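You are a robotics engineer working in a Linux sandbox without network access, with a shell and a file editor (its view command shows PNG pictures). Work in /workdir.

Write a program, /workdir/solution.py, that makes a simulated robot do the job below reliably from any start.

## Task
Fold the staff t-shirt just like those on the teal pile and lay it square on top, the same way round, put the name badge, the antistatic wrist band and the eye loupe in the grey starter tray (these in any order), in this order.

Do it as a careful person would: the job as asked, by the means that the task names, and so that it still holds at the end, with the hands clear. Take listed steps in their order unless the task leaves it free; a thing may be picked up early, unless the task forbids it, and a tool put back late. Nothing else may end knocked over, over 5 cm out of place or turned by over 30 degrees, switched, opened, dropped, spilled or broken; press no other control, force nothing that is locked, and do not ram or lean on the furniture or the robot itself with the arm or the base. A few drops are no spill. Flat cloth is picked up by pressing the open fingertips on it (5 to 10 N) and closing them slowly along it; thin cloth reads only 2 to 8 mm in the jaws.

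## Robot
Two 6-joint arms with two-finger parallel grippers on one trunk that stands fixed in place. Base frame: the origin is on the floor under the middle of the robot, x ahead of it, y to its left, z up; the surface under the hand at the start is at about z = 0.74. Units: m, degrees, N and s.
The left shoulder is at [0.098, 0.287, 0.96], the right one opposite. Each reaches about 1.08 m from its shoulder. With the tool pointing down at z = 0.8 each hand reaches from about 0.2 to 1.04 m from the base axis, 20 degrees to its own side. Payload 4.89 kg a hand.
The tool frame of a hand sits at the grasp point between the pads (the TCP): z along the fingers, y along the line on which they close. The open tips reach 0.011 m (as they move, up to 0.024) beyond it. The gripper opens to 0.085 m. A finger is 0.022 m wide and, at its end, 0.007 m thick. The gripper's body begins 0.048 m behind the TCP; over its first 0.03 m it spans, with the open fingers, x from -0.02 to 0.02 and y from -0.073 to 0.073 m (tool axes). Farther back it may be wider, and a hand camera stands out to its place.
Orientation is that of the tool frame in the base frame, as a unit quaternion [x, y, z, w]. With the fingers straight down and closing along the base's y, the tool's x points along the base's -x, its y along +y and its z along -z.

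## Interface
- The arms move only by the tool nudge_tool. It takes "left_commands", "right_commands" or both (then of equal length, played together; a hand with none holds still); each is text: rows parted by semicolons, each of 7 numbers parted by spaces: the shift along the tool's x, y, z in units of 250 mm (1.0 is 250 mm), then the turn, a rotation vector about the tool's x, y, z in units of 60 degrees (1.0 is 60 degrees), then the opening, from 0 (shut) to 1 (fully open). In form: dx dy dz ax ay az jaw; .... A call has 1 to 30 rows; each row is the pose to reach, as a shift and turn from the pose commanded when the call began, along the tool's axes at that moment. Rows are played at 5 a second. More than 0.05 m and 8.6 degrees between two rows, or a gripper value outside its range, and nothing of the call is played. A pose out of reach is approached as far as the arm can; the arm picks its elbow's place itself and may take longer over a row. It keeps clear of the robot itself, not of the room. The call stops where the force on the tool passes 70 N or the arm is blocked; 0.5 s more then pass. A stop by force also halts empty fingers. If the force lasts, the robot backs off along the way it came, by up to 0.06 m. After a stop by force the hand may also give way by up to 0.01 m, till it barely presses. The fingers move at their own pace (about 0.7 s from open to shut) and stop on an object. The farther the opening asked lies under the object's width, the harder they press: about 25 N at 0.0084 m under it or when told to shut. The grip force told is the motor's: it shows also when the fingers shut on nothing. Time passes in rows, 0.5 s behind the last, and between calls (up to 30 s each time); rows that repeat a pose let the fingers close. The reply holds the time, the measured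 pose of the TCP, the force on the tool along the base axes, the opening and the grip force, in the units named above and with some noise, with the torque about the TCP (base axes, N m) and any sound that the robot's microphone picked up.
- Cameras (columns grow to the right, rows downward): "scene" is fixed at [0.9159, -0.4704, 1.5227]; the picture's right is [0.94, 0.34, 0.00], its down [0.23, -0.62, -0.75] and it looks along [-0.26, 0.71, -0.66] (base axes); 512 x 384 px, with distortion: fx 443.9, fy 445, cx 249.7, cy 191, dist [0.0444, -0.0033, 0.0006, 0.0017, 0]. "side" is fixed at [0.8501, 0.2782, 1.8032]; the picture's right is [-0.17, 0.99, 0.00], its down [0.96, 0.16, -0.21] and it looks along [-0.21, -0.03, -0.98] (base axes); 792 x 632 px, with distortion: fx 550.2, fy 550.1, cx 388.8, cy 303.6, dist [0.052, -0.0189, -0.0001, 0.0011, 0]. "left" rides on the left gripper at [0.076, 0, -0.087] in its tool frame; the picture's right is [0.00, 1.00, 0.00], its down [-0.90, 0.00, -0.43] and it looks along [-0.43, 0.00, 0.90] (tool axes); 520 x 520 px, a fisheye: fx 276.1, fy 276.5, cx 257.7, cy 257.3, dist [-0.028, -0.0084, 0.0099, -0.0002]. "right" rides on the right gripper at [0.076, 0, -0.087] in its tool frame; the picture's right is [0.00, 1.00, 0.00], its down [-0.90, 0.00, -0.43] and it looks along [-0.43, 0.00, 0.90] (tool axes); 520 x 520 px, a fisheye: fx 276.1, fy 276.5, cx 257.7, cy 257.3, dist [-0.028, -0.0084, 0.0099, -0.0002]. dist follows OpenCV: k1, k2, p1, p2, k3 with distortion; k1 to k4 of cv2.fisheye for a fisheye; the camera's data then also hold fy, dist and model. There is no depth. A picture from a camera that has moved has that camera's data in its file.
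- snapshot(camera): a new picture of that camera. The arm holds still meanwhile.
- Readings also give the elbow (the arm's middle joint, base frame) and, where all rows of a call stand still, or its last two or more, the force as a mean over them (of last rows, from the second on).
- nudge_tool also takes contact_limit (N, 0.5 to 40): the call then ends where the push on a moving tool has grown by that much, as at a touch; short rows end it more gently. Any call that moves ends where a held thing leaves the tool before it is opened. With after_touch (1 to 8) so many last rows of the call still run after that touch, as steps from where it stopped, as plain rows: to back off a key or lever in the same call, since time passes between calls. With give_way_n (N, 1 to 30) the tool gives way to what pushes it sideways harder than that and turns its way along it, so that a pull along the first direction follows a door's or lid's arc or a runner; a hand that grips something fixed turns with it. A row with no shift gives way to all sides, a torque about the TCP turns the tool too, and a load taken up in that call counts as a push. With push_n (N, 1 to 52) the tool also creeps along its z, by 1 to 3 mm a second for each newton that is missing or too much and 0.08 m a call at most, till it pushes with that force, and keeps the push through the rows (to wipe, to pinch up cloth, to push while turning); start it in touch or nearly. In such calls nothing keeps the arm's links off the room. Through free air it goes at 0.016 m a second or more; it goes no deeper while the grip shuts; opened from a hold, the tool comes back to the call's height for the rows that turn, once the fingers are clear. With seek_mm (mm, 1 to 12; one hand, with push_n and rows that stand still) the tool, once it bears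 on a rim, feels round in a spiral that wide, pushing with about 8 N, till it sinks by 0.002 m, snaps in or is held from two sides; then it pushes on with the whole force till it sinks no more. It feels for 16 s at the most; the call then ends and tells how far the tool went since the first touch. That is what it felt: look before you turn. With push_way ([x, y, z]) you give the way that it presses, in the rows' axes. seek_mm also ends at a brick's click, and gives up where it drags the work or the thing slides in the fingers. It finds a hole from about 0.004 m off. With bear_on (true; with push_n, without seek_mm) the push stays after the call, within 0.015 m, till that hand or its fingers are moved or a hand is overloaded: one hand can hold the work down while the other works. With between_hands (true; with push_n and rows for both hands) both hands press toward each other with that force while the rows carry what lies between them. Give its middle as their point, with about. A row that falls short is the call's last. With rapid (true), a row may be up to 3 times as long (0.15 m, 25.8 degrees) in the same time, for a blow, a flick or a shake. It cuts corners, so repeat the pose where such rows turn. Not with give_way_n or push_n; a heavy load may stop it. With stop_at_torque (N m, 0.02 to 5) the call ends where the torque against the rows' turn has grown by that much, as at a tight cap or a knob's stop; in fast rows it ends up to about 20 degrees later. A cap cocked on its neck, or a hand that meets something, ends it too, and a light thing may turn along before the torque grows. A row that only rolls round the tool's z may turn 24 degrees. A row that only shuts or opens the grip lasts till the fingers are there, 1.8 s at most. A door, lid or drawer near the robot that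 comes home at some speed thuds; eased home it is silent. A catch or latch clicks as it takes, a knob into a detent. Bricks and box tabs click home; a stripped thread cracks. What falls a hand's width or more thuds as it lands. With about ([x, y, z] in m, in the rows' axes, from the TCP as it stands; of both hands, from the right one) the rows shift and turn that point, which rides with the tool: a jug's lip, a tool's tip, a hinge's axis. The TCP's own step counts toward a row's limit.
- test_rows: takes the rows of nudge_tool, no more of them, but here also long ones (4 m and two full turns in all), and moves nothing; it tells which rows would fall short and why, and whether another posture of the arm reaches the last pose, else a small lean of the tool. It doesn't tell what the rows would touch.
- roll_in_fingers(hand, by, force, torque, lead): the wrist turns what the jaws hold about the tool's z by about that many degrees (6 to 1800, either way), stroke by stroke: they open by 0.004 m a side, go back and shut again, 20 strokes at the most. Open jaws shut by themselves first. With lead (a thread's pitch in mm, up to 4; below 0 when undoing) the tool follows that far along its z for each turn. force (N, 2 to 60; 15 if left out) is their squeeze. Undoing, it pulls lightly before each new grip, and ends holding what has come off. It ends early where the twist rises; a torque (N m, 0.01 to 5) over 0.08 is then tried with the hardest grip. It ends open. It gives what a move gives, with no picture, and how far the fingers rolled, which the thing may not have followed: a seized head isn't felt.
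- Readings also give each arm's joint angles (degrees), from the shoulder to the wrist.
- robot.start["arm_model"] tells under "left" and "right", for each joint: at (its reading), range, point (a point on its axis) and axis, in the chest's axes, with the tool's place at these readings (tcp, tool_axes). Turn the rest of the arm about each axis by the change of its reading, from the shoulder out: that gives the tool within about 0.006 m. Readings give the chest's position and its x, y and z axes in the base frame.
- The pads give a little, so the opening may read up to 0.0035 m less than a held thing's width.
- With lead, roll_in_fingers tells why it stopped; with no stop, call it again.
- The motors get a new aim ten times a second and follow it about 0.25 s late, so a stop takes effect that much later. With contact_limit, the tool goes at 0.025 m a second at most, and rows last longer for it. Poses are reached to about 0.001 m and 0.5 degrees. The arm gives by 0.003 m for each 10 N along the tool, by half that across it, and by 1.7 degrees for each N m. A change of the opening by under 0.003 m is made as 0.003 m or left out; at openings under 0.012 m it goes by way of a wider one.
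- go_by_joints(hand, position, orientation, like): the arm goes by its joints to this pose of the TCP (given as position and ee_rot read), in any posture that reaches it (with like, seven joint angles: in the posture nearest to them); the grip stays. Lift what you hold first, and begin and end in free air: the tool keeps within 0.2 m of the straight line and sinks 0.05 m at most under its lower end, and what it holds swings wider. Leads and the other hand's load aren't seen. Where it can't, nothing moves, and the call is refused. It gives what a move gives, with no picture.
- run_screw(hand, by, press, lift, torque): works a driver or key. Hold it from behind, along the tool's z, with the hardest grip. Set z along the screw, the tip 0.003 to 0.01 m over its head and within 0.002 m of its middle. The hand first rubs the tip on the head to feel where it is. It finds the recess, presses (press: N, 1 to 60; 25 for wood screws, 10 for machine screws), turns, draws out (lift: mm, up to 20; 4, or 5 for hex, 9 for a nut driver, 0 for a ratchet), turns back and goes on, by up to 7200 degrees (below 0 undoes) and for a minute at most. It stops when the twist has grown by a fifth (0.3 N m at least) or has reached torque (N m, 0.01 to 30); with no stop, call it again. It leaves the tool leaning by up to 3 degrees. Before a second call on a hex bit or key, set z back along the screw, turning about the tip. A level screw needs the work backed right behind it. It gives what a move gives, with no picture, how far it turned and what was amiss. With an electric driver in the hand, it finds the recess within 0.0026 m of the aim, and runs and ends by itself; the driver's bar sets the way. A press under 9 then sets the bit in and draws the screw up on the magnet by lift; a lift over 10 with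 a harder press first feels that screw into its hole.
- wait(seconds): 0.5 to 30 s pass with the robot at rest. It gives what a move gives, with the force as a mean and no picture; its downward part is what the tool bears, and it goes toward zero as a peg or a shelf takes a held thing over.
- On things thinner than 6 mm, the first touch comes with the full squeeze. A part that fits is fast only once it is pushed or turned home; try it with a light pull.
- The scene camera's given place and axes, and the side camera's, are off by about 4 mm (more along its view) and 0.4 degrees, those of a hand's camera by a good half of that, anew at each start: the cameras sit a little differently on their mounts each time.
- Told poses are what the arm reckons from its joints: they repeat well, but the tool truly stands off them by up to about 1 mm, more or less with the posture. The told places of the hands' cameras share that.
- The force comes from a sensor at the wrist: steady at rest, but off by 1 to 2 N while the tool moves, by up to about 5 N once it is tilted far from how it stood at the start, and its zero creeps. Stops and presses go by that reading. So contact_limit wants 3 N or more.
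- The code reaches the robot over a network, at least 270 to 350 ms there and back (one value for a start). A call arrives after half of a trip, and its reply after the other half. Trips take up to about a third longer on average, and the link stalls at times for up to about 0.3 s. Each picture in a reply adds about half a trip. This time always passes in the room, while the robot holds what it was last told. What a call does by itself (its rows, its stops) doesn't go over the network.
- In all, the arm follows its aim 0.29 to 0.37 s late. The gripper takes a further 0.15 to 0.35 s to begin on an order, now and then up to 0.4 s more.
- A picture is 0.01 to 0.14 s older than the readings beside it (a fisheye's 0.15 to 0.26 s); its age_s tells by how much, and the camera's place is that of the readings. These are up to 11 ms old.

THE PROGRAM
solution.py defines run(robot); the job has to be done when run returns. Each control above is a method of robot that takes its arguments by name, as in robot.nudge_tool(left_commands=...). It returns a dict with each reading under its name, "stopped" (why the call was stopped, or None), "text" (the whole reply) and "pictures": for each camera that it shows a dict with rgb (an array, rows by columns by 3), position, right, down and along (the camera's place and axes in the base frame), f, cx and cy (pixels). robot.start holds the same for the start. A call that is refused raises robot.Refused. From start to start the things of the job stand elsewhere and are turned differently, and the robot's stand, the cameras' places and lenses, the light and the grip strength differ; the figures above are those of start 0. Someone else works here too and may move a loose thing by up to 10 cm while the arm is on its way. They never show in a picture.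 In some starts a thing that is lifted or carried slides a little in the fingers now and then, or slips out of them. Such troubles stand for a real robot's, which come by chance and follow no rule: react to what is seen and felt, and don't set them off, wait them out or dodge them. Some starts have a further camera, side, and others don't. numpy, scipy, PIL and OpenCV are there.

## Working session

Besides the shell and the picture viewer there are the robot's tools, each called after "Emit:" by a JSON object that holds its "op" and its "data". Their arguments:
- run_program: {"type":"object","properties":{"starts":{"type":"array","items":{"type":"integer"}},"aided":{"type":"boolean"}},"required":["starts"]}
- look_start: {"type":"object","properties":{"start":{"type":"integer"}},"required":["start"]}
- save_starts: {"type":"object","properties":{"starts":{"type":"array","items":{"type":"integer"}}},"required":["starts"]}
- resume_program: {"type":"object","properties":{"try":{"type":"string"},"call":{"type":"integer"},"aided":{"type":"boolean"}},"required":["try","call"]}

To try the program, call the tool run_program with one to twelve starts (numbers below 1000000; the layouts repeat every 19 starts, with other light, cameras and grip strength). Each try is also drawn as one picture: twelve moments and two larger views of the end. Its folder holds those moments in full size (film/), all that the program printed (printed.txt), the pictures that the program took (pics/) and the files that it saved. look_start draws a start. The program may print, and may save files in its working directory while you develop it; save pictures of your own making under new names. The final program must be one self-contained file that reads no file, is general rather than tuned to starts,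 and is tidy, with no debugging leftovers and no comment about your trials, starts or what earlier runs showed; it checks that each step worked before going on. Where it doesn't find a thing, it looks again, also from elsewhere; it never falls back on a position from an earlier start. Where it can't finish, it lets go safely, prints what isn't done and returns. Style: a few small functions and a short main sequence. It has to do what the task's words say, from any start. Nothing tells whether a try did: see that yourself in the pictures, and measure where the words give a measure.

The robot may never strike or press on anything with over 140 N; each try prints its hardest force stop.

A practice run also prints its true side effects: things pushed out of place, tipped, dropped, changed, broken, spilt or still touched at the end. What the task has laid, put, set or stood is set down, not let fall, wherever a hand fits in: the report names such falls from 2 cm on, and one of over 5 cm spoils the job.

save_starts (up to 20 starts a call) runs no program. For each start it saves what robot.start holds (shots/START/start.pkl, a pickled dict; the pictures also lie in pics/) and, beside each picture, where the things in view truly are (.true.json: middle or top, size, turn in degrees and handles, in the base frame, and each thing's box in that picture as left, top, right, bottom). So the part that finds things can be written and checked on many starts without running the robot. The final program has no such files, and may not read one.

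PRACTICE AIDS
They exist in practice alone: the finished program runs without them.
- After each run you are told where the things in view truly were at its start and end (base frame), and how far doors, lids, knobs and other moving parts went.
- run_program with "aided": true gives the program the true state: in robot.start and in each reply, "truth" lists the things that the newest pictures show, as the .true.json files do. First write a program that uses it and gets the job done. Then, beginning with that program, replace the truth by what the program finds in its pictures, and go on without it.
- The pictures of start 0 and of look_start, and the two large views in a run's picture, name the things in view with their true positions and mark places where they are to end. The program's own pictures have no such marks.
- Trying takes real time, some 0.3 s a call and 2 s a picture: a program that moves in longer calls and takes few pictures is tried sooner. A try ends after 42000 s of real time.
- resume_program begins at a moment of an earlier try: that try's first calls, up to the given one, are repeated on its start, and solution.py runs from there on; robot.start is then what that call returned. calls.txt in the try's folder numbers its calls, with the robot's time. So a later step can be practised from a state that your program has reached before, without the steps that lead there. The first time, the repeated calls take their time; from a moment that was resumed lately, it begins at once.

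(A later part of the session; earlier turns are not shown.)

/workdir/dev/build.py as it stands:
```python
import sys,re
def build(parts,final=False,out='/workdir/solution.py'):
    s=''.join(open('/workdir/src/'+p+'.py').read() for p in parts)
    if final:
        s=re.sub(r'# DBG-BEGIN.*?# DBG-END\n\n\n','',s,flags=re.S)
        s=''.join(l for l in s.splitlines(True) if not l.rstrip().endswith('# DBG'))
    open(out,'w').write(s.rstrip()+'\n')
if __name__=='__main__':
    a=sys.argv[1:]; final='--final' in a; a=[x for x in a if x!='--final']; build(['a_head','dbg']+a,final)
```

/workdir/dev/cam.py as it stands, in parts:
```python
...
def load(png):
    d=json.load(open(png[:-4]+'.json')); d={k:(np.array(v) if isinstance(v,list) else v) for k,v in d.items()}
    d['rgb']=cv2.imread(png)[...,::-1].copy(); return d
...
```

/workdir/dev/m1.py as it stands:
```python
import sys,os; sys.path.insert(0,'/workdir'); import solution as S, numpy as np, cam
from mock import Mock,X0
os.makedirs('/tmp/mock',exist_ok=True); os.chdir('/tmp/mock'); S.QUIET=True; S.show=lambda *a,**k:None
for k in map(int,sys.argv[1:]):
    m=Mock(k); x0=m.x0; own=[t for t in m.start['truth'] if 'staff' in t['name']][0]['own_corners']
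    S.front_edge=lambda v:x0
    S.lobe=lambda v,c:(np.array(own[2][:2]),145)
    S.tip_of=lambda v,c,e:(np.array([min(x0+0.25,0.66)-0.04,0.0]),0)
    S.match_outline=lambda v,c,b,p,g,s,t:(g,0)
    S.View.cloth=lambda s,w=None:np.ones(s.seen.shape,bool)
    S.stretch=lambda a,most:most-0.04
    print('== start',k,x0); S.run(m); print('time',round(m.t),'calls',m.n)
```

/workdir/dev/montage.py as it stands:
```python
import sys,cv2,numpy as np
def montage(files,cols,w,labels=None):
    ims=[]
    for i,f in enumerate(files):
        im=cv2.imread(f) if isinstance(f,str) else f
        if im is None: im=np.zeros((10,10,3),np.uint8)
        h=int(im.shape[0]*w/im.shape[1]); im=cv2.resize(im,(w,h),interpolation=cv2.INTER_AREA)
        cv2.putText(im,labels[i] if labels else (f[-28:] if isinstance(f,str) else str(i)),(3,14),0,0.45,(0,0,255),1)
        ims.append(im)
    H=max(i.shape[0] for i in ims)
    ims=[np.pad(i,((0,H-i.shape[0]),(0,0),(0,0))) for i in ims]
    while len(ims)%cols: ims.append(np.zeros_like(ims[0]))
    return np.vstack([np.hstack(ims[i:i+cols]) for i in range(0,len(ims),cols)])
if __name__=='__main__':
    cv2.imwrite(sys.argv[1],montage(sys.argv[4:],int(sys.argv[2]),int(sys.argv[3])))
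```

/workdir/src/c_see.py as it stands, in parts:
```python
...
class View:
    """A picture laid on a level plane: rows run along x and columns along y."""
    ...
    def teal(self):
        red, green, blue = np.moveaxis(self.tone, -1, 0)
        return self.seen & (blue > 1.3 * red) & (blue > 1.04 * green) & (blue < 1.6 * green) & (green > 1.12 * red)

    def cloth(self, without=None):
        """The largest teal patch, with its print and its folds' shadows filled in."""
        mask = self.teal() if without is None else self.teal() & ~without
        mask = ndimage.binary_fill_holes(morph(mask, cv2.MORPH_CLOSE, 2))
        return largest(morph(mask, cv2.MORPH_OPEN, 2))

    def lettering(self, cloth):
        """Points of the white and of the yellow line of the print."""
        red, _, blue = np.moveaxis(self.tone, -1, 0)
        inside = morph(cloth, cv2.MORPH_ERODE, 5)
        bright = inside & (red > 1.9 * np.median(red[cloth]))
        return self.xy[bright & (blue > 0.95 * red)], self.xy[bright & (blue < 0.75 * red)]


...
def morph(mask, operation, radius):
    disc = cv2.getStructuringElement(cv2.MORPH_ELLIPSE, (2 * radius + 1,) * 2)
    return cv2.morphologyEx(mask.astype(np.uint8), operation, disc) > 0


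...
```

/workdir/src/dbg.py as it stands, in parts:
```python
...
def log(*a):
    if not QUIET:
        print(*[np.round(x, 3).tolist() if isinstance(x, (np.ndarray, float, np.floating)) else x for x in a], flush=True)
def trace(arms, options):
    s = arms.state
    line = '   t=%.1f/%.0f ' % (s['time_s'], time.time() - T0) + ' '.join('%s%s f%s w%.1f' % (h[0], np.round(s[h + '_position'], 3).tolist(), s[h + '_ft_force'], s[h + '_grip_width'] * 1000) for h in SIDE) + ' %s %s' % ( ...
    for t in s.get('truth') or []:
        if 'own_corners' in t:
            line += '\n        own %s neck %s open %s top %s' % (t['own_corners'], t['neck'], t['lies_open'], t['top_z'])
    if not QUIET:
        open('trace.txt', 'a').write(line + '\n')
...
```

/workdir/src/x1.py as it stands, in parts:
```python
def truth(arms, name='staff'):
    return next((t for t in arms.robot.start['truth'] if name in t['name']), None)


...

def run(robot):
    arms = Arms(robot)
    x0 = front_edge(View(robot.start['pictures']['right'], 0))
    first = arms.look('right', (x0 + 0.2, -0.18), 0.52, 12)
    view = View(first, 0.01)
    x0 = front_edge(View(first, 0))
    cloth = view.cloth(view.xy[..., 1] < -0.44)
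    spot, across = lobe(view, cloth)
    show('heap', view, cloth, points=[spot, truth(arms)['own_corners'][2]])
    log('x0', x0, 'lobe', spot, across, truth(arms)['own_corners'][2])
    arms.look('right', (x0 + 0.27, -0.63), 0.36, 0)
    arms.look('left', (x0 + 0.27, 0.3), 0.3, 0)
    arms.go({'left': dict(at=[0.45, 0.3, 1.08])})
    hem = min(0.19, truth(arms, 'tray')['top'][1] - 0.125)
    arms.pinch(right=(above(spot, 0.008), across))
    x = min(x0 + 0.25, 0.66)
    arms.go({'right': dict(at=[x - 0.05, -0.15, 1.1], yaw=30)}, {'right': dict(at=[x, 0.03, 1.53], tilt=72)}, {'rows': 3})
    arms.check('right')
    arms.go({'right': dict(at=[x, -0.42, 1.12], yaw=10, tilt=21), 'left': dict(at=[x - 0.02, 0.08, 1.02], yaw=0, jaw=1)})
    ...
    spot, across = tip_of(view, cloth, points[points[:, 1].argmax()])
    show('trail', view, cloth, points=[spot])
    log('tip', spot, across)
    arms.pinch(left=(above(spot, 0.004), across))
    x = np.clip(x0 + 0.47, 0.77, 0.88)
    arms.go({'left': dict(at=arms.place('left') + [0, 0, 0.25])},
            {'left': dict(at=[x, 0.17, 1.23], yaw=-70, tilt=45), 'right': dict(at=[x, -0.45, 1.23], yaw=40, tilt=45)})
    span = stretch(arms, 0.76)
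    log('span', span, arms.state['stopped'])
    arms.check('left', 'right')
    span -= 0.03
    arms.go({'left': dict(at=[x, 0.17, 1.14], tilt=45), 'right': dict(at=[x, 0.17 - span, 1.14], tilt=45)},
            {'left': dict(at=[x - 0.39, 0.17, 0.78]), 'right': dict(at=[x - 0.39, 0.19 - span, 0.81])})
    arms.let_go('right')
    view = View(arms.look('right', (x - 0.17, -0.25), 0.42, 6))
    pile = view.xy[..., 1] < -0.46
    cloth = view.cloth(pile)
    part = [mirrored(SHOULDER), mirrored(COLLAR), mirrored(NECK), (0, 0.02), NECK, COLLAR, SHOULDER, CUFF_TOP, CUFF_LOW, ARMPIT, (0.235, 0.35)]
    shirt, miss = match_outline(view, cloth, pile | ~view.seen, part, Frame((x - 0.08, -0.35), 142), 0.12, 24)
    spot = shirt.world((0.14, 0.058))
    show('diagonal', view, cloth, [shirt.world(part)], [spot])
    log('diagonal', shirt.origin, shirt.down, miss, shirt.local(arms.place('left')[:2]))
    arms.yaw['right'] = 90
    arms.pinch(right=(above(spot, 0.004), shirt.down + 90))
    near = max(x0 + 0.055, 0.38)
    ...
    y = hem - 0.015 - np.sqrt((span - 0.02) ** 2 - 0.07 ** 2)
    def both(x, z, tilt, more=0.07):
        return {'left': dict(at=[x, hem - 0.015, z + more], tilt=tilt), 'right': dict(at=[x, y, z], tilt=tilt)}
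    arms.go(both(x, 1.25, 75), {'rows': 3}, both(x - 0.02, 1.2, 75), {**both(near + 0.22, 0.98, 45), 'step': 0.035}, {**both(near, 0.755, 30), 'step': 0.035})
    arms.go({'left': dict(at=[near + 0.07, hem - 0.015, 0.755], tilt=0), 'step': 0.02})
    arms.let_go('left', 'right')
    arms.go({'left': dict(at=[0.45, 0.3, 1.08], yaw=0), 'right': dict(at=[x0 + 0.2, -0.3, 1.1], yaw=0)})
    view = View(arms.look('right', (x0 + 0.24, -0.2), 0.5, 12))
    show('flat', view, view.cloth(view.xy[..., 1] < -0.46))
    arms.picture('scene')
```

Emit:
{"op": "run_program", "data": {"starts": [0,2,12,5,15,18,8,3], "aided": true}}

```text
start 0: the program crashed; ended at 6 s after 3 calls; force stops 0; side effects: none; picture: runs/006_start0/film.png
truly, at the start (base frame, m): teal staff t-shirt middle [0.64, -0.113, 0.784], its own corners (two of the hem, then the upper outer ends) [[0.545, -0.114, 0.744], [0.652, -0.095, 0.742], [0.55, -0.235, 0.752], [0.575, -0.048, 0.741]], the middle of its top edge [0.748, -0.153, 0.744], 12% lying open; name badge middle [0.488, 0.315, 0.748], turned 110.0 degrees; grey starter tray inside top [0.738, 0.256, 0.744], turned -106.0 degrees; antistatic wrist band middle [0.578, 0.315, 0.749], turned -102.0 degrees; eye loupe middle [0.587, 0.391, 0.757], turned -166.0 degrees
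truly, at the end (base frame, m): teal staff t-shirt middle [0.64, -0.113, 0.784], its own corners (two of the hem, then the upper outer ends) [[0.545, -0.114, 0.744], [0.652, -0.095, 0.742], [0.55, -0.235, 0.752], [0.575, -0.048, 0.741]], the middle of its top edge [0.748, -0.153, 0.744], 12% lying open; name badge middle [0.488, 0.315, 0.748], turned 110.0 degrees; grey starter tray inside top [0.738, 0.256, 0.744], turned -106.0 degrees; antistatic wrist band middle [0.578, 0.315, 0.749], turned -102.0 degrees; eye loupe middle [0.587, 0.391, 0.757], turned -166.0 degrees; folded teal t-shirt middle [0.655, -0.634, 0.769], turned -89.0 degrees; folded teal t-shirt middle [0.661, -0.641, 0.749], turned -91.0 degrees; yellow screen cloth middle [0.938, -0.684, 0.761], its own corners [[0.943, -0.575, 0.742], [0.991, -0.654, 0.747], [0.864, -0.786, 0.741], [0.895, -0.651, 0.741]], 21% lying open
x0 0.43 lobe [0.567, -0.235] 148.889 [0.55, -0.235, 0.752]
Traceback (most recent call last):
  File "solution.py", line 385, in run
    arms.look('right', (x0 + 0.27, -0.63), 0.36, 0)
    ~~~~~~~~~^^^^^^^^^^^^^^^^^^^^^^^^^^^^^^^^^^^^^^
  File "solution.py", line 219, in look
    self.go({hand: dict(at=above(xy, height), yaw=0, tilt=tilt, jaw=1), 'rows': 3})
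    ~~~~~~~^^^^^^^^^^^^^^^^^^^^^^^^^^^^^^^^^^^^^^^^^^^^^^^^^^^^^^^^^^^^^^^^^^^^^^^^
  File "solution.py", line 182, in go
    stopped = self.play({hand: path[1:] for hand, path in paths.items()}, **options)
  File "solution.py", line 156, in play
    trace(self, options)  # DBG
    ~~~~~^^^^^^^^^^^^^^^
  File "solution.py", line 55, in trace
    line += '\n        own %s neck %s open %s top %s' % (t['own_corners'], t['neck'], t['lies_open'], t['top_z'])
                                                                           ~^^^^^^^^
KeyError: 'neck'

start 2: the program crashed; ended at 7 s after 3 calls; force stops 0; side effects: none; picture: runs/006_start2/film.png
truly, at the start (base frame, m): teal staff t-shirt middle [0.467, -0.084, 0.784], its own corners (two of the hem, then the upper outer ends) [[0.373, -0.091, 0.745], [0.478, -0.066, 0.742], [0.384, -0.211, 0.752], [0.4, -0.023, 0.741]], the middle of its top edge [0.577, -0.119, 0.744], 12% lying open; name badge middle [0.297, 0.359, 0.748], turned 175.0 degrees; grey starter tray inside top [0.562, 0.31, 0.744], turned -94.0 degrees; antistatic wrist band middle [0.375, 0.289, 0.749], turned 55.0 degrees; eye loupe middle [0.421, 0.435, 0.757], turned -71.0 degrees; grey starter tray middle [0.562, 0.31, 0.755], turned -94.0 degrees
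truly, at the end (base frame, m): teal staff t-shirt middle [0.467, -0.084, 0.784], its own corners (two of the hem, then the upper outer ends) [[0.373, -0.091, 0.745], [0.478, -0.066, 0.742], [0.384, -0.211, 0.752], [0.4, -0.023, 0.741]], the middle of its top edge [0.577, -0.119, 0.744], 12% lying open; name badge middle [0.297, 0.359, 0.748], turned 175.0 degrees; grey starter tray inside top [0.562, 0.31, 0.744], turned -94.0 degrees; antistatic wrist band middle [0.375, 0.289, 0.749], turned 55.0 degrees; eye loupe middle [0.421, 0.435, 0.757], turned -71.0 degrees; folded teal t-shirt middle [0.454, -0.596, 0.769], turned -88.0 degrees; folded teal t-shirt middle [0.459, -0.602, 0.749], turned -90.0 degrees; grey starter tray middle [0.562, 0.31, 0.755], turned -94.0 degrees; yellow screen cloth middle [0.738, -0.684, 0.761], its own corners [[0.742, -0.575, 0.742], [0.791, -0.655, 0.747], [0.663, -0.786, 0.741], [0.694, -0.651, 0.741]], 21% lying open
x0 0.232 lobe [0.405, -0.215] 157.103 [0.384, -0.211, 0.752]
Traceback (most recent call last):
  File "solution.py", line 385, in run
    arms.look('right', (x0 + 0.27, -0.63), 0.36, 0)
    ~~~~~~~~~^^^^^^^^^^^^^^^^^^^^^^^^^^^^^^^^^^^^^^
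  File "solution.py", line 219, in look
    self.go({hand: dict(at=above(xy, height), yaw=0, tilt=tilt, jaw=1), 'rows': 3})
    ~~~~~~~^^^^^^^^^^^^^^^^^^^^^^^^^^^^^^^^^^^^^^^^^^^^^^^^^^^^^^^^^^^^^^^^^^^^^^^^
  File "solution.py", line 182, in go
    stopped = self.play({hand: path[1:] for hand, path in paths.items()}, **options)
  File "solution.py", line 156, in play
    trace(self, options)  # DBG
    ~~~~~^^^^^^^^^^^^^^^
  File "solution.py", line 55, in trace
    line += '\n        own %s neck %s open %s top %s' % (t['own_corners'], t['neck'], t['lies_open'], t['top_z'])
                                                                           ~^^^^^^^^
KeyError: 'neck'

start 12: the program crashed; ended at 7 s after 3 calls; force stops 0; side effects: none; picture: runs/006_start12/film.png
truly, at the start (base frame, m): teal staff t-shirt middle [0.754, -0.072, 0.784], its own corners (two of the hem, then the upper outer ends) [[0.66, -0.081, 0.744], [0.765, -0.052, 0.742], [0.676, -0.201, 0.752], [0.685, -0.012, 0.741]], the middle of its top edge [0.866, -0.103, 0.744], 12% lying open; name badge middle [0.598, 0.396, 0.748], turned 164.0 degrees; grey starter tray inside top [0.87, 0.359, 0.744], turned -91.0 degrees; antistatic wrist band middle [0.682, 0.286, 0.749], turned 95.0 degrees; eye loupe middle [0.686, 0.393, 0.757], turned 89.0 degrees
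truly, at the end (base frame, m): teal staff t-shirt middle [0.754, -0.072, 0.784], its own corners (two of the hem, then the upper outer ends) [[0.66, -0.081, 0.744], [0.765, -0.052, 0.742], [0.676, -0.201, 0.752], [0.685, -0.012, 0.741]], the middle of its top edge [0.866, -0.103, 0.744], 12% lying open; name badge middle [0.598, 0.396, 0.748], turned 164.0 degrees; grey starter tray inside top [0.87, 0.359, 0.744], turned -91.0 degrees; antistatic wrist band middle [0.682, 0.286, 0.749], turned 95.0 degrees; eye loupe middle [0.686, 0.393, 0.757], turned 89.0 degrees; folded teal t-shirt middle [0.755, -0.634, 0.769], turned -89.0 degrees; folded teal t-shirt middle [0.761, -0.641, 0.749], turned -91.0 degrees; yellow screen cloth middle [1.038, -0.684, 0.761], its own corners [[1.042, -0.575, 0.742], [1.091, -0.655, 0.747], [0.963, -0.786, 0.741], [0.994, -0.651, 0.741]], 21% lying open
x0 0.526 lobe [0.691, -0.202] 155.905 [0.676, -0.201, 0.752]
Traceback (most recent call last):
  File "solution.py", line 385, in run
    arms.look('right', (x0 + 0.27, -0.63), 0.36, 0)
    ~~~~~~~~~^^^^^^^^^^^^^^^^^^^^^^^^^^^^^^^^^^^^^^
  File "solution.py", line 219, in look
    self.go({hand: dict(at=above(xy, height), yaw=0, tilt=tilt, jaw=1), 'rows': 3})
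    ~~~~~~~^^^^^^^^^^^^^^^^^^^^^^^^^^^^^^^^^^^^^^^^^^^^^^^^^^^^^^^^^^^^^^^^^^^^^^^^
  File "solution.py", line 182, in go
    stopped = self.play({hand: path[1:] for hand, path in paths.items()}, **options)
  File "solution.py", line 156, in play
    trace(self, options)  # DBG
    ~~~~~^^^^^^^^^^^^^^^
  File "solution.py", line 55, in trace
    line += '\n        own %s neck %s open %s top %s' % (t['own_corners'], t['neck'], t['lies_open'], t['top_z'])
                                                                           ~^^^^^^^^
KeyError: 'neck'

start 5: the program crashed; ended at 8 s after 3 calls; force stops 0; side effects: none; picture: runs/006_start5/film.png
truly, at the start (base frame, m): teal staff t-shirt middle [0.759, -0.101, 0.784], its own corners (two of the hem, then the upper outer ends) [[0.665, -0.112, 0.744], [0.769, -0.081, 0.742], [0.683, -0.232, 0.752], [0.688, -0.043, 0.741]], the middle of its top edge [0.871, -0.13, 0.744], 12% lying open; name badge middle [0.566, 0.398, 0.748], turned 125.0 degrees; grey starter tray inside top [0.788, 0.408, 0.744], turned -99.0 degrees; antistatic wrist band middle [0.612, 0.289, 0.749], turned 149.0 degrees; eye loupe middle [0.638, 0.405, 0.757], turned -84.0 degrees
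truly, at the end (base frame, m): teal staff t-shirt middle [0.759, -0.101, 0.784], its own corners (two of the hem, then the upper outer ends) [[0.665, -0.112, 0.744], [0.769, -0.081, 0.742], [0.683, -0.232, 0.752], [0.688, -0.043, 0.741]], the middle of its top edge [0.871, -0.13, 0.744], 12% lying open; name badge middle [0.566, 0.398, 0.748], turned 125.0 degrees; grey starter tray inside top [0.788, 0.408, 0.744], turned -99.0 degrees; antistatic wrist band middle [0.612, 0.289, 0.749], turned 149.0 degrees; eye loupe middle [0.638, 0.405, 0.757], turned -84.0 degrees; folded teal t-shirt middle [0.705, -0.634, 0.769], turned -89.0 degrees; folded teal t-shirt middle [0.711, -0.641, 0.749], turned -91.0 degrees; yellow screen cloth middle [0.988, -0.684, 0.761], its own corners [[0.992, -0.575, 0.742], [1.041, -0.655, 0.747], [0.913, -0.786, 0.741], [0.944, -0.651, 0.741]], 21% lying open
x0 0.48 lobe [0.703, -0.229] 157.296 [0.683, -0.232, 0.752]
Traceback (most recent call last):
  File "solution.py", line 385, in run
    arms.look('right', (x0 + 0.27, -0.63), 0.36, 0)
    ~~~~~~~~~^^^^^^^^^^^^^^^^^^^^^^^^^^^^^^^^^^^^^^
  File "solution.py", line 219, in look
    self.go({hand: dict(at=above(xy, height), yaw=0, tilt=tilt, jaw=1), 'rows': 3})
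    ~~~~~~~^^^^^^^^^^^^^^^^^^^^^^^^^^^^^^^^^^^^^^^^^^^^^^^^^^^^^^^^^^^^^^^^^^^^^^^^
  File "solution.py", line 182, in go
    stopped = self.play({hand: path[1:] for hand, path in paths.items()}, **options)
  File "solution.py", line 156, in play
    trace(self, options)  # DBG
    ~~~~~^^^^^^^^^^^^^^^
  File "solution.py", line 55, in trace
    line += '\n        own %s neck %s open %s top %s' % (t['own_corners'], t['neck'], t['lies_open'], t['top_z'])
                                                                           ~^^^^^^^^
KeyError: 'neck'

start 15: the program crashed; ended at 6 s after 3 calls; force stops 0; side effects: none; picture: runs/006_start15/film.png
truly, at the start (base frame, m): teal staff t-shirt middle [0.466, -0.092, 0.784], its own corners (two of the hem, then the upper outer ends) [[0.372, -0.086, 0.744], [0.48, -0.075, 0.742], [0.367, -0.208, 0.752], [0.407, -0.023, 0.741]], the middle of its top edge [0.571, -0.141, 0.744], 12% lying open; name badge middle [0.306, 0.328, 0.748], turned -43.0 degrees; grey starter tray inside top [0.552, 0.24, 0.744], turned -93.0 degrees; antistatic wrist band middle [0.401, 0.277, 0.749], turned -93.0 degrees; eye loupe middle [0.406, 0.361, 0.757], turned -103.0 degrees; grey starter tray middle [0.552, 0.24, 0.755], turned -93.0 degrees
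truly, at the end (base frame, m): teal staff t-shirt middle [0.466, -0.092, 0.784], its own corners (two of the hem, then the upper outer ends) [[0.372, -0.086, 0.744], [0.48, -0.075, 0.742], [0.367, -0.208, 0.752], [0.407, -0.023, 0.741]], the middle of its top edge [0.571, -0.141, 0.744], 12% lying open; name badge middle [0.306, 0.328, 0.748], turned -43.0 degrees; grey starter tray inside top [0.552, 0.24, 0.744], turned -93.0 degrees; antistatic wrist band middle [0.401, 0.277, 0.749], turned -93.0 degrees; eye loupe middle [0.406, 0.361, 0.757], turned -103.0 degrees; folded teal t-shirt middle [0.45, -0.605, 0.769], turned -89.0 degrees; folded teal t-shirt middle [0.456, -0.612, 0.749], turned -92.0 degrees; grey starter tray middle [0.552, 0.24, 0.755], turned -93.0 degrees; yellow screen cloth middle [0.738, -0.684, 0.761], its own corners [[0.742, -0.575, 0.742], [0.791, -0.655, 0.747], [0.663, -0.786, 0.741], [0.694, -0.651, 0.741]], 21% lying open
x0 0.232 lobe [0.388, -0.212] 152.469 [0.367, -0.208, 0.752]
Traceback (most recent call last):
  File "solution.py", line 385, in run
    arms.look('right', (x0 + 0.27, -0.63), 0.36, 0)
    ~~~~~~~~~^^^^^^^^^^^^^^^^^^^^^^^^^^^^^^^^^^^^^^
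  File "solution.py", line 219, in look
    self.go({hand: dict(at=above(xy, height), yaw=0, tilt=tilt, jaw=1), 'rows': 3})
    ~~~~~~~^^^^^^^^^^^^^^^^^^^^^^^^^^^^^^^^^^^^^^^^^^^^^^^^^^^^^^^^^^^^^^^^^^^^^^^^
  File "solution.py", line 182, in go
    stopped = self.play({hand: path[1:] for hand, path in paths.items()}, **options)
  File "solution.py", line 156, in play
    trace(self, options)  # DBG
    ~~~~~^^^^^^^^^^^^^^^
  File "solution.py", line 55, in trace
    line += '\n        own %s neck %s open %s top %s' % (t['own_corners'], t['neck'], t['lies_open'], t['top_z'])
                                                                           ~^^^^^^^^
KeyError: 'neck'

start 18: the program crashed; ended at 7 s after 3 calls; force stops 0; side effects: none; picture: runs/006_start18/film.png
truly, at the start (base frame, m): teal staff t-shirt middle [0.562, -0.065, 0.784], its own corners (two of the hem, then the upper outer ends) [[0.468, -0.062, 0.745], [0.575, -0.047, 0.742], [0.467, -0.183, 0.752], [0.501, 0.003, 0.741]], the middle of its top edge [0.669, -0.11, 0.744], 12% lying open; name badge middle [0.441, 0.39, 0.748], turned 127.0 degrees; grey starter tray inside top [0.679, 0.367, 0.744], turned -104.0 degrees; antistatic wrist band middle [0.527, 0.335, 0.749], turned -82.0 degrees; eye loupe middle [0.486, 0.489, 0.757], turned -65.0 degrees; grey starter tray middle [0.679, 0.367, 0.755], turned -104.0 degrees
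truly, at the end (base frame, m): teal staff t-shirt middle [0.562, -0.065, 0.784], its own corners (two of the hem, then the upper outer ends) [[0.468, -0.062, 0.745], [0.575, -0.047, 0.742], [0.467, -0.183, 0.752], [0.501, 0.003, 0.741]], the middle of its top edge [0.669, -0.11, 0.744], 12% lying open; name badge middle [0.441, 0.39, 0.748], turned 127.0 degrees; grey starter tray inside top [0.679, 0.367, 0.744], turned -104.0 degrees; antistatic wrist band middle [0.527, 0.335, 0.749], turned -82.0 degrees; eye loupe middle [0.486, 0.489, 0.757], turned -65.0 degrees; folded teal t-shirt middle [0.606, -0.534, 0.769], turned -87.0 degrees; folded teal t-shirt middle [0.611, -0.539, 0.749], turned -90.0 degrees; grey starter tray middle [0.679, 0.367, 0.755], turned -104.0 degrees; yellow screen cloth middle [0.888, -0.634, 0.761], its own corners [[0.892, -0.525, 0.742], [0.941, -0.605, 0.747], [0.813, -0.736, 0.741], [0.844, -0.601, 0.741]], 21% lying open
x0 0.382 lobe [0.49, -0.188] 152.841 [0.467, -0.183, 0.752]
Traceback (most recent call last):
  File "solution.py", line 385, in run
    arms.look('right', (x0 + 0.27, -0.63), 0.36, 0)
    ~~~~~~~~~^^^^^^^^^^^^^^^^^^^^^^^^^^^^^^^^^^^^^^
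  File "solution.py", line 219, in look
    self.go({hand: dict(at=above(xy, height), yaw=0, tilt=tilt, jaw=1), 'rows': 3})
    ~~~~~~~^^^^^^^^^^^^^^^^^^^^^^^^^^^^^^^^^^^^^^^^^^^^^^^^^^^^^^^^^^^^^^^^^^^^^^^^
  File "solution.py", line 182, in go
    stopped = self.play({hand: path[1:] for hand, path in paths.items()}, **options)
  File "solution.py", line 156, in play
    trace(self, options)  # DBG
    ~~~~~^^^^^^^^^^^^^^^
  File "solution.py", line 55, in trace
    line += '\n        own %s neck %s open %s top %s' % (t['own_corners'], t['neck'], t['lies_open'], t['top_z'])
                                                                           ~^^^^^^^^
KeyError: 'neck'

start 8: the program crashed; ended at 7 s after 3 calls; force stops 0; side effects: none; picture: runs/006_start8/film.png
truly, at the start (base frame, m): teal staff t-shirt middle [0.698, -0.095, 0.784], its own corners (two of the hem, then the upper outer ends) [[0.604, -0.087, 0.744], [0.712, -0.079, 0.742], [0.596, -0.207, 0.752], [0.641, -0.024, 0.741]], the middle of its top edge [0.801, -0.147, 0.744], 12% lying open; name badge middle [0.548, 0.323, 0.748], turned -63.0 degrees; grey starter tray inside top [0.786, 0.256, 0.744], turned -101.0 degrees; antistatic wrist band middle [0.639, 0.311, 0.749], turned -63.0 degrees; eye loupe middle [0.618, 0.411, 0.757], turned -71.0 degrees; grey starter tray middle [0.786, 0.256, 0.755], turned -101.0 degrees
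truly, at the end (base frame, m): teal staff t-shirt middle [0.698, -0.095, 0.784], its own corners (two of the hem, then the upper outer ends) [[0.604, -0.087, 0.744], [0.712, -0.079, 0.742], [0.596, -0.207, 0.752], [0.641, -0.024, 0.741]], the middle of its top edge [0.801, -0.147, 0.744], 12% lying open; name badge middle [0.548, 0.323, 0.748], turned -63.0 degrees; grey starter tray inside top [0.786, 0.256, 0.744], turned -101.0 degrees; antistatic wrist band middle [0.639, 0.311, 0.749], turned -63.0 degrees; eye loupe middle [0.618, 0.411, 0.757], turned -71.0 degrees; folded teal t-shirt middle [0.705, -0.634, 0.769], turned -89.0 degrees; folded teal t-shirt middle [0.711, -0.641, 0.749], turned -91.0 degrees; yellow screen cloth middle [0.988, -0.684, 0.761], its own corners [[0.992, -0.575, 0.742], [1.041, -0.655, 0.747], [0.913, -0.786, 0.741], [0.944, -0.651, 0.741]], 21% lying open
x0 0.478 lobe [0.616, -0.212] 153.553 [0.596, -0.207, 0.752]
Traceback (most recent call last):
  File "solution.py", line 385, in run
    arms.look('right', (x0 + 0.27, -0.63), 0.36, 0)
    ~~~~~~~~~^^^^^^^^^^^^^^^^^^^^^^^^^^^^^^^^^^^^^^
  File "solution.py", line 219, in look
    self.go({hand: dict(at=above(xy, height), yaw=0, tilt=tilt, jaw=1), 'rows': 3})
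    ~~~~~~~^^^^^^^^^^^^^^^^^^^^^^^^^^^^^^^^^^^^^^^^^^^^^^^^^^^^^^^^^^^^^^^^^^^^^^^^
  File "solution.py", line 182, in go
    stopped = self.play({hand: path[1:] for hand, path in paths.items()}, **options)
  File "solution.py", line 156, in play
    trace(self, options)  # DBG
    ~~~~~^^^^^^^^^^^^^^^
  File "solution.py", line 55, in trace
    line += '\n        own %s neck %s open %s top %s' % (t['own_corners'], t['neck'], t['lies_open'], t['top_z'])
                                                                           ~^^^^^^^^
KeyError: 'neck'

start 3: the program crashed; ended at 7 s after 3 calls; force stops 0; side effects: none; picture: runs/006_start3/film.png
truly, at the start (base frame, m): teal staff t-shirt middle [0.625, -0.138, 0.784], its own corners (two of the hem, then the upper outer ends) [[0.531, -0.125, 0.744], [0.64, -0.122, 0.742], [0.518, -0.245, 0.752], [0.572, -0.064, 0.741]], the middle of its top edge [0.726, -0.195, 0.744], 12% lying open; name badge middle [0.495, 0.344, 0.748], turned 163.0 degrees; grey starter tray inside top [0.726, 0.388, 0.744], turned -95.0 degrees; antistatic wrist band middle [0.585, 0.312, 0.749], turned -86.0 degrees; eye loupe middle [0.575, 0.43, 0.757], turned -67.0 degrees
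truly, at the end (base frame, m): teal staff t-shirt middle [0.625, -0.138, 0.784], its own corners (two of the hem, then the upper outer ends) [[0.531, -0.125, 0.744], [0.64, -0.122, 0.742], [0.518, -0.245, 0.752], [0.572, -0.064, 0.741]], the middle of its top edge [0.726, -0.195, 0.744], 12% lying open; name badge middle [0.495, 0.344, 0.748], turned 163.0 degrees; grey starter tray inside top [0.726, 0.388, 0.744], turned -95.0 degrees; antistatic wrist band middle [0.585, 0.312, 0.749], turned -86.0 degrees; eye loupe middle [0.575, 0.43, 0.757], turned -67.0 degrees; folded teal t-shirt middle [0.655, -0.634, 0.769], turned -89.0 degrees; folded teal t-shirt middle [0.661, -0.641, 0.749], turned -91.0 degrees; yellow screen cloth middle [0.938, -0.684, 0.761], its own corners [[0.943, -0.575, 0.742], [0.991, -0.654, 0.747], [0.864, -0.786, 0.741], [0.895, -0.651, 0.741]], 21% lying open
x0 0.43 lobe [0.54, -0.249] 146.666 [0.518, -0.245, 0.752]
Traceback (most recent call last):
  File "solution.py", line 385, in run
    arms.look('right', (x0 + 0.27, -0.63), 0.36, 0)
    ~~~~~~~~~^^^^^^^^^^^^^^^^^^^^^^^^^^^^^^^^^^^^^^
  File "solution.py", line 219, in look
    self.go({hand: dict(at=above(xy, height), yaw=0, tilt=tilt, jaw=1), 'rows': 3})
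    ~~~~~~~^^^^^^^^^^^^^^^^^^^^^^^^^^^^^^^^^^^^^^^^^^^^^^^^^^^^^^^^^^^^^^^^^^^^^^^^
  File "solution.py", line 182, in go
    stopped = self.play({hand: path[1:] for hand, path in paths.items()}, **options)
  File "solution.py", line 156, in play
    trace(self, options)  # DBG
    ~~~~~^^^^^^^^^^^^^^^
  File "solution.py", line 55, in trace
    line += '\n        own %s neck %s open %s top %s' % (t['own_corners'], t['neck'], t['lies_open'], t['top_z'])
                                                                           ~^^^^^^^^
KeyError: 'neck'
```

```bash
cd /workdir; sed -i "s/if 'own_corners' in t:/if 'neck' in t:/" src/dbg.py; python3 dev/montage.py /tmp/m.jpg 4 480 runs/006_start*/v01_heap.png; ls runs/006_start0/pics
```

```text
000_left.json
000_left.png
000_right.json
000_right.png
000_scene.json
000_scene.png
000_side.json
000_side.png
002_right.json
002_right.png
```

View /tmp/m.jpg

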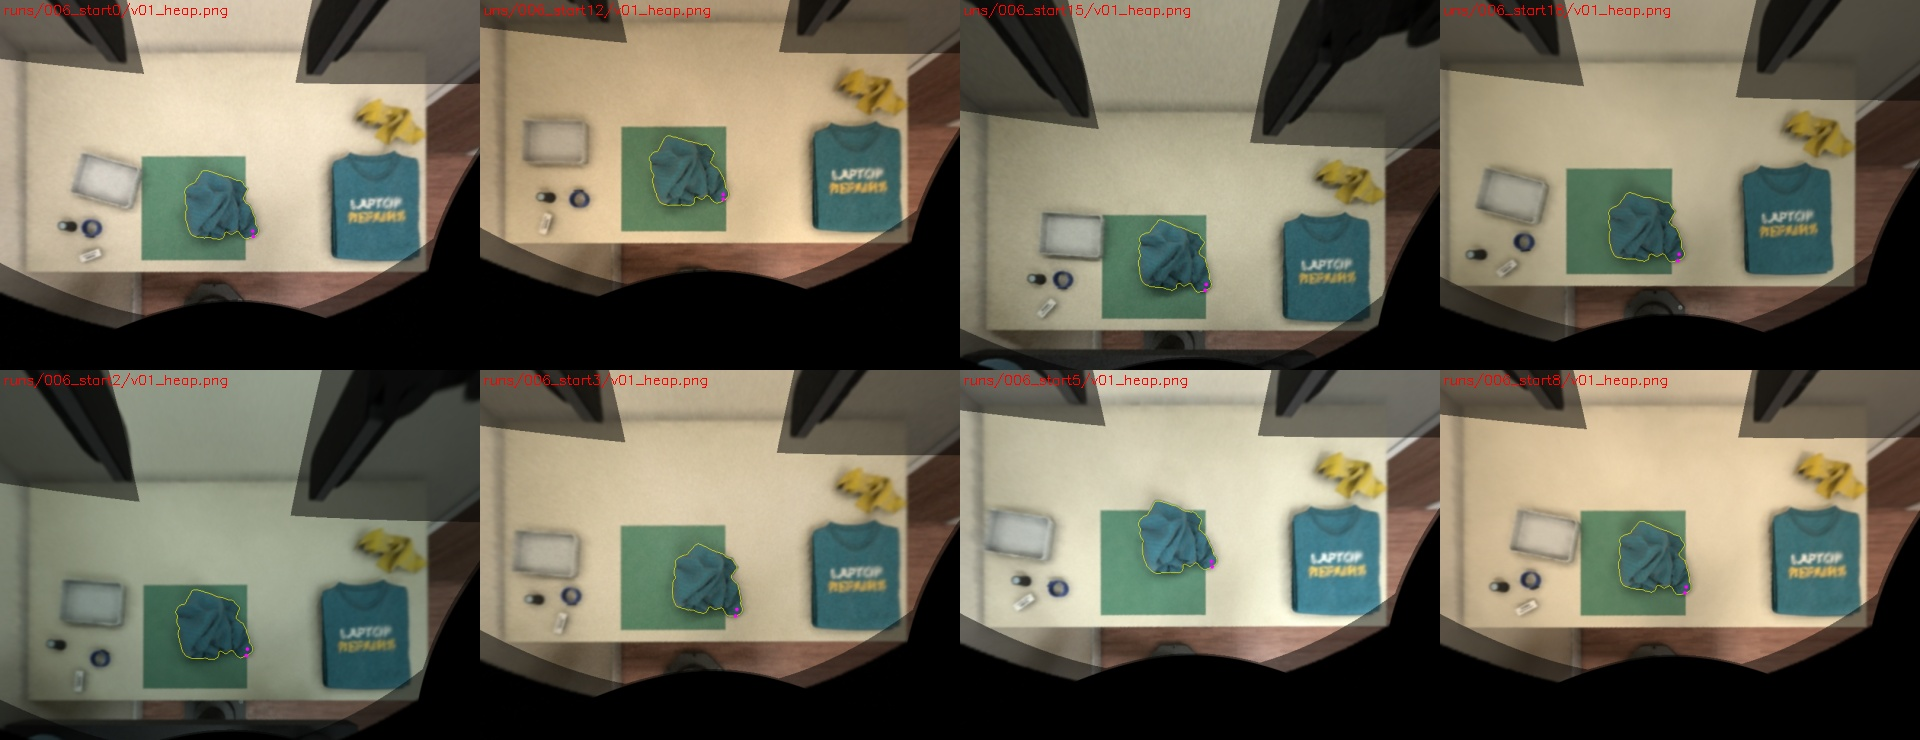

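```bash
cd /workdir; cat >> src/c_see.py <<'E'
def rough_pile(view):
    """The teal patch that shows the most print."""
    labels, _ = ndimage.label(morph(ndimage.binary_fill_holes(morph(view.teal(), cv2.MORPH_CLOSE, 2)), cv2.MORPH_OPEN, 4))
    patches = [labels == i for i in np.nonzero(np.bincount(labels.ravel()) * view.cell ** 2 > 0.03)[0] if i]
    return max(patches, key=lambda patch: len(view.lettering(patch)[0]))


E
python3 - <<'E'
s=open('/workdir/src/x1.py').read()
s=s.replace("def run(robot):","def main(robot):")
s=s.replace("    cloth = view.cloth(view.xy[..., 1] < -0.44)\n","    pile = morph(rough_pile(view), cv2.MORPH_DILATE, 5)\n    cloth = view.cloth(pile)\n")
s=s.replace("(x0 + 0.27, -0.63), 0.36, 0)","view.xy[pile].mean(0) + [0.02, 0], 0.36, 0)")
s=s.replace("    pile = view.xy[..., 1] < -0.46\n","").replace("view.cloth(view.xy[..., 1] < -0.46)","view.cloth(pile)")
s=s.replace("    log('x0', x0, 'lobe', spot, across, truth(arms)['own_corners'][2])\n","")
s=s.replace("log('span', span, arms.state['stopped'])","log('span', span, str(arms.state['stopped'])[:30])")
s+='''

def run(robot):
    try:
        main(robot)
    except Exception as e:
        import traceback
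        print('FAILED', repr(e)[:200], [f.lineno for f in traceback.extract_tb(e.__traceback__)])
'''
open('/workdir/src/x1.py','w').write(s)
E
python3 dev/build.py b_arm c_see x1; cd dev; python3 - <<'E'
import sys,glob; sys.path.insert(0,'/workdir'); from solution import *; import cam
for f in sorted(glob.glob('/workdir/runs/006_start*/pics/002_right.png')):
    v=View(cam.load(f),0.01); p=rough_pile(v); print(f[14:26],v.xy[p].mean(0).round(3),p.sum()*4e-6,[len(a) for a in v.lettering(p)])
E
sed -i 's/S.stretch=/S.rough_pile=lambda v:v.xy[...,1]<-0.3\n    S.stretch=/' m1.py; sed -i 's/v.xy\[...,1\]<-0.3/np.linalg.norm(v.xy-[x0+.23,-.63],axis=-1)<.1/' m1.py; python3 m1.py 0 2 12 2>&1 | cut -c1-250
```

```text
006_start0/p [ 0.647 -0.648] 0.10206 [1448, 672]
006_start12/ [ 0.745 -0.653] 0.10374799999999999 [1495, 653]
006_start15/ [ 0.443 -0.616] 0.099356 [1481, 699]
006_start18/ [ 0.601 -0.556] 0.10460799999999999 [1564, 834]
006_start2/p [ 0.448 -0.614] 0.101672 [1639, 779]
006_start3/p [ 0.649 -0.649] 0.10238 [1569, 720]
006_start5/p [ 0.7  -0.65] 0.103096 [1509, 629]
006_start8/p [ 0.697 -0.651] 0.103076 [1486, 677]
== start 0 0.425
time 73 calls 30
== start 2 0.225
time 72 calls 30
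== start 12 0.525
time 74 calls 30
```

Emit:
{"op": "run_program", "data": {"starts": [0,2,12,5,15,18], "aided": true}}

```text
start 0: the program ran to its end; ended at 112 s after 32 calls; force stops 0; side effects: none; picture: runs/007_start0/film.png
truly, at the start (base frame, m): teal staff t-shirt middle [0.64, -0.113, 0.784], its own corners (two of the hem, then the upper outer ends) [[0.545, -0.114, 0.744], [0.652, -0.095, 0.742], [0.55, -0.235, 0.752], [0.575, -0.048, 0.741]], the middle of its top edge [0.748, -0.153, 0.744], 12% lying open; name badge middle [0.488, 0.315, 0.748], turned 110.0 degrees; grey starter tray inside top [0.738, 0.256, 0.744], turned -106.0 degrees; antistatic wrist band middle [0.578, 0.315, 0.749], turned -102.0 degrees; eye loupe middle [0.587, 0.391, 0.757], turned -166.0 degrees
truly, at the end (base frame, m): teal staff t-shirt middle [0.654, -0.237, 0.747], its own corners (two of the hem, then the upper outer ends) [[0.562, 0.119, 0.748], [0.827, 0.11, 0.742], [0.967, -0.416, 0.743], [0.657, -0.376, 0.748]], the middle of its top edge [0.624, -0.521, 0.781], 71% lying open; name badge middle [0.488, 0.315, 0.748], turned 110.0 degrees; grey starter tray inside top [0.738, 0.256, 0.744], turned -106.0 degrees; antistatic wrist band middle [0.578, 0.315, 0.749], turned -102.0 degrees; eye loupe middle [0.587, 0.391, 0.757], turned -166.0 degrees
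tip [0.662, 0.018] 27.161
span 0.758 None
diagonal [0.786, -0.44] 133.0 0.005 [0.199, 0.648]
span 0.648 stopped in row 3 (right hand):

start 2: the program ran to its end; ended at 109 s after 32 calls; force stops 0; side effects: none; picture: runs/007_start2/film.png
truly, at the start (base frame, m): teal staff t-shirt middle [0.467, -0.084, 0.784], its own corners (two of the hem, then the upper outer ends) [[0.373, -0.091, 0.745], [0.478, -0.066, 0.742], [0.384, -0.211, 0.752], [0.4, -0.023, 0.741]], the middle of its top edge [0.577, -0.119, 0.744], 12% lying open; name badge middle [0.297, 0.359, 0.748], turned 175.0 degrees; grey starter tray inside top [0.562, 0.31, 0.744], turned -94.0 degrees; antistatic wrist band middle [0.375, 0.289, 0.749], turned 55.0 degrees; eye loupe middle [0.421, 0.435, 0.757], turned -71.0 degrees; grey starter tray middle [0.562, 0.31, 0.755], turned -94.0 degrees
truly, at the end (base frame, m): teal staff t-shirt middle [0.532, -0.182, 0.747], its own corners (two of the hem, then the upper outer ends) [[0.44, 0.17, 0.75], [0.697, 0.163, 0.742], [0.842, -0.367, 0.741], [0.534, -0.31, 0.747]], the middle of its top edge [0.489, -0.465, 0.779], 69% lying open; name badge middle [0.297, 0.359, 0.748], turned 175.0 degrees; grey starter tray inside top [0.562, 0.31, 0.744], turned -94.0 degrees; antistatic wrist band middle [0.375, 0.289, 0.749], turned 55.0 degrees; eye loupe middle [0.421, 0.435, 0.757], turned -71.0 degrees; grey starter tray middle [0.562, 0.31, 0.755], turned -94.0 degrees
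tip [0.515, 0.024] 10.436
span 0.759 None
diagonal [0.688, -0.442] 136.0 0.005 [0.226, 0.644]
span 0.646 stopped in row 3 (right hand):

start 12: the program ran to its end; ended at 113 s after 32 calls; force stops 0; side effects: none; picture: runs/007_start12/film.png
truly, at the start (base frame, m): teal staff t-shirt middle [0.754, -0.072, 0.784], its own corners (two of the hem, then the upper outer ends) [[0.66, -0.081, 0.744], [0.765, -0.052, 0.742], [0.676, -0.201, 0.752], [0.685, -0.012, 0.741]], the middle of its top edge [0.866, -0.103, 0.744], 12% lying open; name badge middle [0.598, 0.396, 0.748], turned 164.0 degrees; grey starter tray inside top [0.87, 0.359, 0.744], turned -91.0 degrees; antistatic wrist band middle [0.682, 0.286, 0.749], turned 95.0 degrees; eye loupe middle [0.686, 0.393, 0.757], turned 89.0 degrees
truly, at the end (base frame, m): teal staff t-shirt middle [0.738, -0.178, 0.745], its own corners (two of the hem, then the upper outer ends) [[0.668, 0.18, 0.756], [0.912, 0.166, 0.743], [1.044, -0.355, 0.741], [0.742, -0.308, 0.747]], the middle of its top edge [0.704, -0.484, 0.744], 75% lying open; name badge middle [0.598, 0.396, 0.748], turned 164.0 degrees; grey starter tray inside top [0.87, 0.359, 0.744], turned -91.0 degrees; antistatic wrist band middle [0.682, 0.286, 0.749], turned 95.0 degrees; eye loupe middle [0.686, 0.393, 0.757], turned 89.0 degrees
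tip [0.705, 0.024] 9.251
span 0.759 None
diagonal [0.793, -0.437] 132.0 0.004 [0.18, 0.653]
span 0.645 stopped in row 3 (right hand):

start 5: the program ran to its end; ended at 108 s after 32 calls; force stops 0; side effects: none; picture: runs/007_start5/film.png
truly, at the start (base frame, m): teal staff t-shirt middle [0.759, -0.101, 0.784], its own corners (two of the hem, then the upper outer ends) [[0.665, -0.112, 0.744], [0.769, -0.081, 0.742], [0.683, -0.232, 0.752], [0.688, -0.043, 0.741]], the middle of its top edge [0.871, -0.13, 0.744], 12% lying open; name badge middle [0.566, 0.398, 0.748], turned 125.0 degrees; grey starter tray inside top [0.788, 0.408, 0.744], turned -99.0 degrees; antistatic wrist band middle [0.612, 0.289, 0.749], turned 149.0 degrees; eye loupe middle [0.638, 0.405, 0.757], turned -84.0 degrees
truly, at the end (base frame, m): teal staff t-shirt middle [0.701, -0.19, 0.745], its own corners (two of the hem, then the upper outer ends) [[0.604, 0.168, 0.749], [0.889, 0.156, 0.742], [1.013, -0.376, 0.741], [0.7, -0.331, 0.749]], the middle of its top edge [0.66, -0.491, 0.747], 76% lying open; name badge middle [0.566, 0.398, 0.748], turned 125.0 degrees; grey starter tray inside top [0.788, 0.408, 0.744], turned -99.0 degrees; antistatic wrist band middle [0.612, 0.289, 0.749], turned 149.0 degrees; eye loupe middle [0.638, 0.405, 0.757], turned -84.0 degrees
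tip [0.711, -0.01] 24.245
span 0.76 None
diagonal [0.785, -0.451] 128.667 0.007 [0.158, 0.669]
span 0.658 None

start 15: the program ran to its end; ended at 99 s after 26 calls; force stops 1, the hardest at 112 N; side effects: staff tee is still touched; picture: runs/007_start15/film.png
truly, at the start (base frame, m): teal staff t-shirt middle [0.466, -0.092, 0.784], its own corners (two of the hem, then the upper outer ends) [[0.372, -0.086, 0.744], [0.48, -0.075, 0.742], [0.367, -0.208, 0.752], [0.407, -0.023, 0.741]], the middle of its top edge [0.571, -0.141, 0.744], 12% lying open; name badge middle [0.306, 0.328, 0.748], turned -43.0 degrees; grey starter tray inside top [0.552, 0.24, 0.744], turned -93.0 degrees; antistatic wrist band middle [0.401, 0.277, 0.749], turned -93.0 degrees; eye loupe middle [0.406, 0.361, 0.757], turned -103.0 degrees; grey starter tray middle [0.552, 0.24, 0.755], turned -93.0 degrees
truly, at the end (base frame, m): teal staff t-shirt middle [0.537, -0.243, 0.758], its own corners (two of the hem, then the upper outer ends) [[0.392, 0.129, 0.834], [0.702, 0.09, 0.745], [0.831, -0.425, 0.749], [0.549, -0.368, 0.745]], the middle of its top edge [0.505, -0.53, 0.781], 68% lying open; name badge middle [0.306, 0.328, 0.748], turned -43.0 degrees; grey starter tray inside top [0.552, 0.24, 0.744], turned -93.0 degrees; antistatic wrist band middle [0.401, 0.277, 0.749], turned -93.0 degrees; eye loupe middle [0.406, 0.361, 0.757], turned -103.0 degrees; folded teal t-shirt middle [0.447, -0.609, 0.769], turned -88.0 degrees; folded teal t-shirt middle [0.453, -0.615, 0.749], turned -91.0 degrees; grey starter tray middle [0.552, 0.24, 0.755], turned -93.0 degrees; yellow screen cloth middle [0.738, -0.684, 0.761], its own corners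 [[0.742, -0.575, 0.742], [0.791, -0.655, 0.747], [0.663, -0.786, 0.741], [0.694, -0.651, 0.741]], 21% lying open
tip [0.44, 0.05] 7.877
span 0.759 None
diagonal [0.696, -0.422] 132.667 0.004 [0.169, 0.647]
span 0.633 stopped in row 3 (right hand):
FAILED Trouble('stopped in row 27 (right hand): the force on the tool passed its limit at 112 N (the readings are from after the stop); the commanded pose is now the measured one') [449, 438, 184]

start 18: the program ran to its end; ended at 97 s after 26 calls; force stops 1, the hardest at 212 N; side effects: staff tee is still touched; picture: runs/007_start18/film.png
truly, at the start (base frame, m): teal staff t-shirt middle [0.562, -0.065, 0.784], its own corners (two of the hem, then the upper outer ends) [[0.468, -0.062, 0.745], [0.575, -0.047, 0.742], [0.467, -0.183, 0.752], [0.501, 0.003, 0.741]], the middle of its top edge [0.669, -0.11, 0.744], 12% lying open; name badge middle [0.441, 0.39, 0.748], turned 127.0 degrees; grey starter tray inside top [0.679, 0.367, 0.744], turned -104.0 degrees; antistatic wrist band middle [0.527, 0.335, 0.749], turned -82.0 degrees; eye loupe middle [0.486, 0.489, 0.757], turned -65.0 degrees; grey starter tray middle [0.679, 0.367, 0.755], turned -104.0 degrees
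truly, at the end (base frame, m): teal staff t-shirt middle [0.618, -0.176, 0.756], its own corners (two of the hem, then the upper outer ends) [[0.436, 0.196, 0.839], [0.801, 0.17, 0.742], [0.94, -0.358, 0.741], [0.6, -0.315, 0.747]], the middle of its top edge [0.592, -0.469, 0.781], 76% lying open; name badge middle [0.441, 0.39, 0.748], turned 127.0 degrees; grey starter tray inside top [0.679, 0.367, 0.744], turned -104.0 degrees; antistatic wrist band middle [0.527, 0.335, 0.749], turned -82.0 degrees; eye loupe middle [0.486, 0.489, 0.757], turned -65.0 degrees; folded teal t-shirt middle [0.599, -0.533, 0.769], turned -85.0 degrees; folded teal t-shirt middle [0.605, -0.536, 0.749], turned -88.0 degrees; grey starter tray middle [0.679, 0.367, 0.755], turned -104.0 degrees
tip [0.616, 0.032] 0.331
span 0.759 None
diagonal [0.812, -0.433] 140.0 0.006 [0.238, 0.655]
span 0.655 stopped in row 3 (right hand):
FAILED Trouble('stopped in row 27 (right hand): the force on the tool passed its limit at 212 N (the readings are from after the stop); the commanded pose is now the measured one') [449, 438, 184]
```

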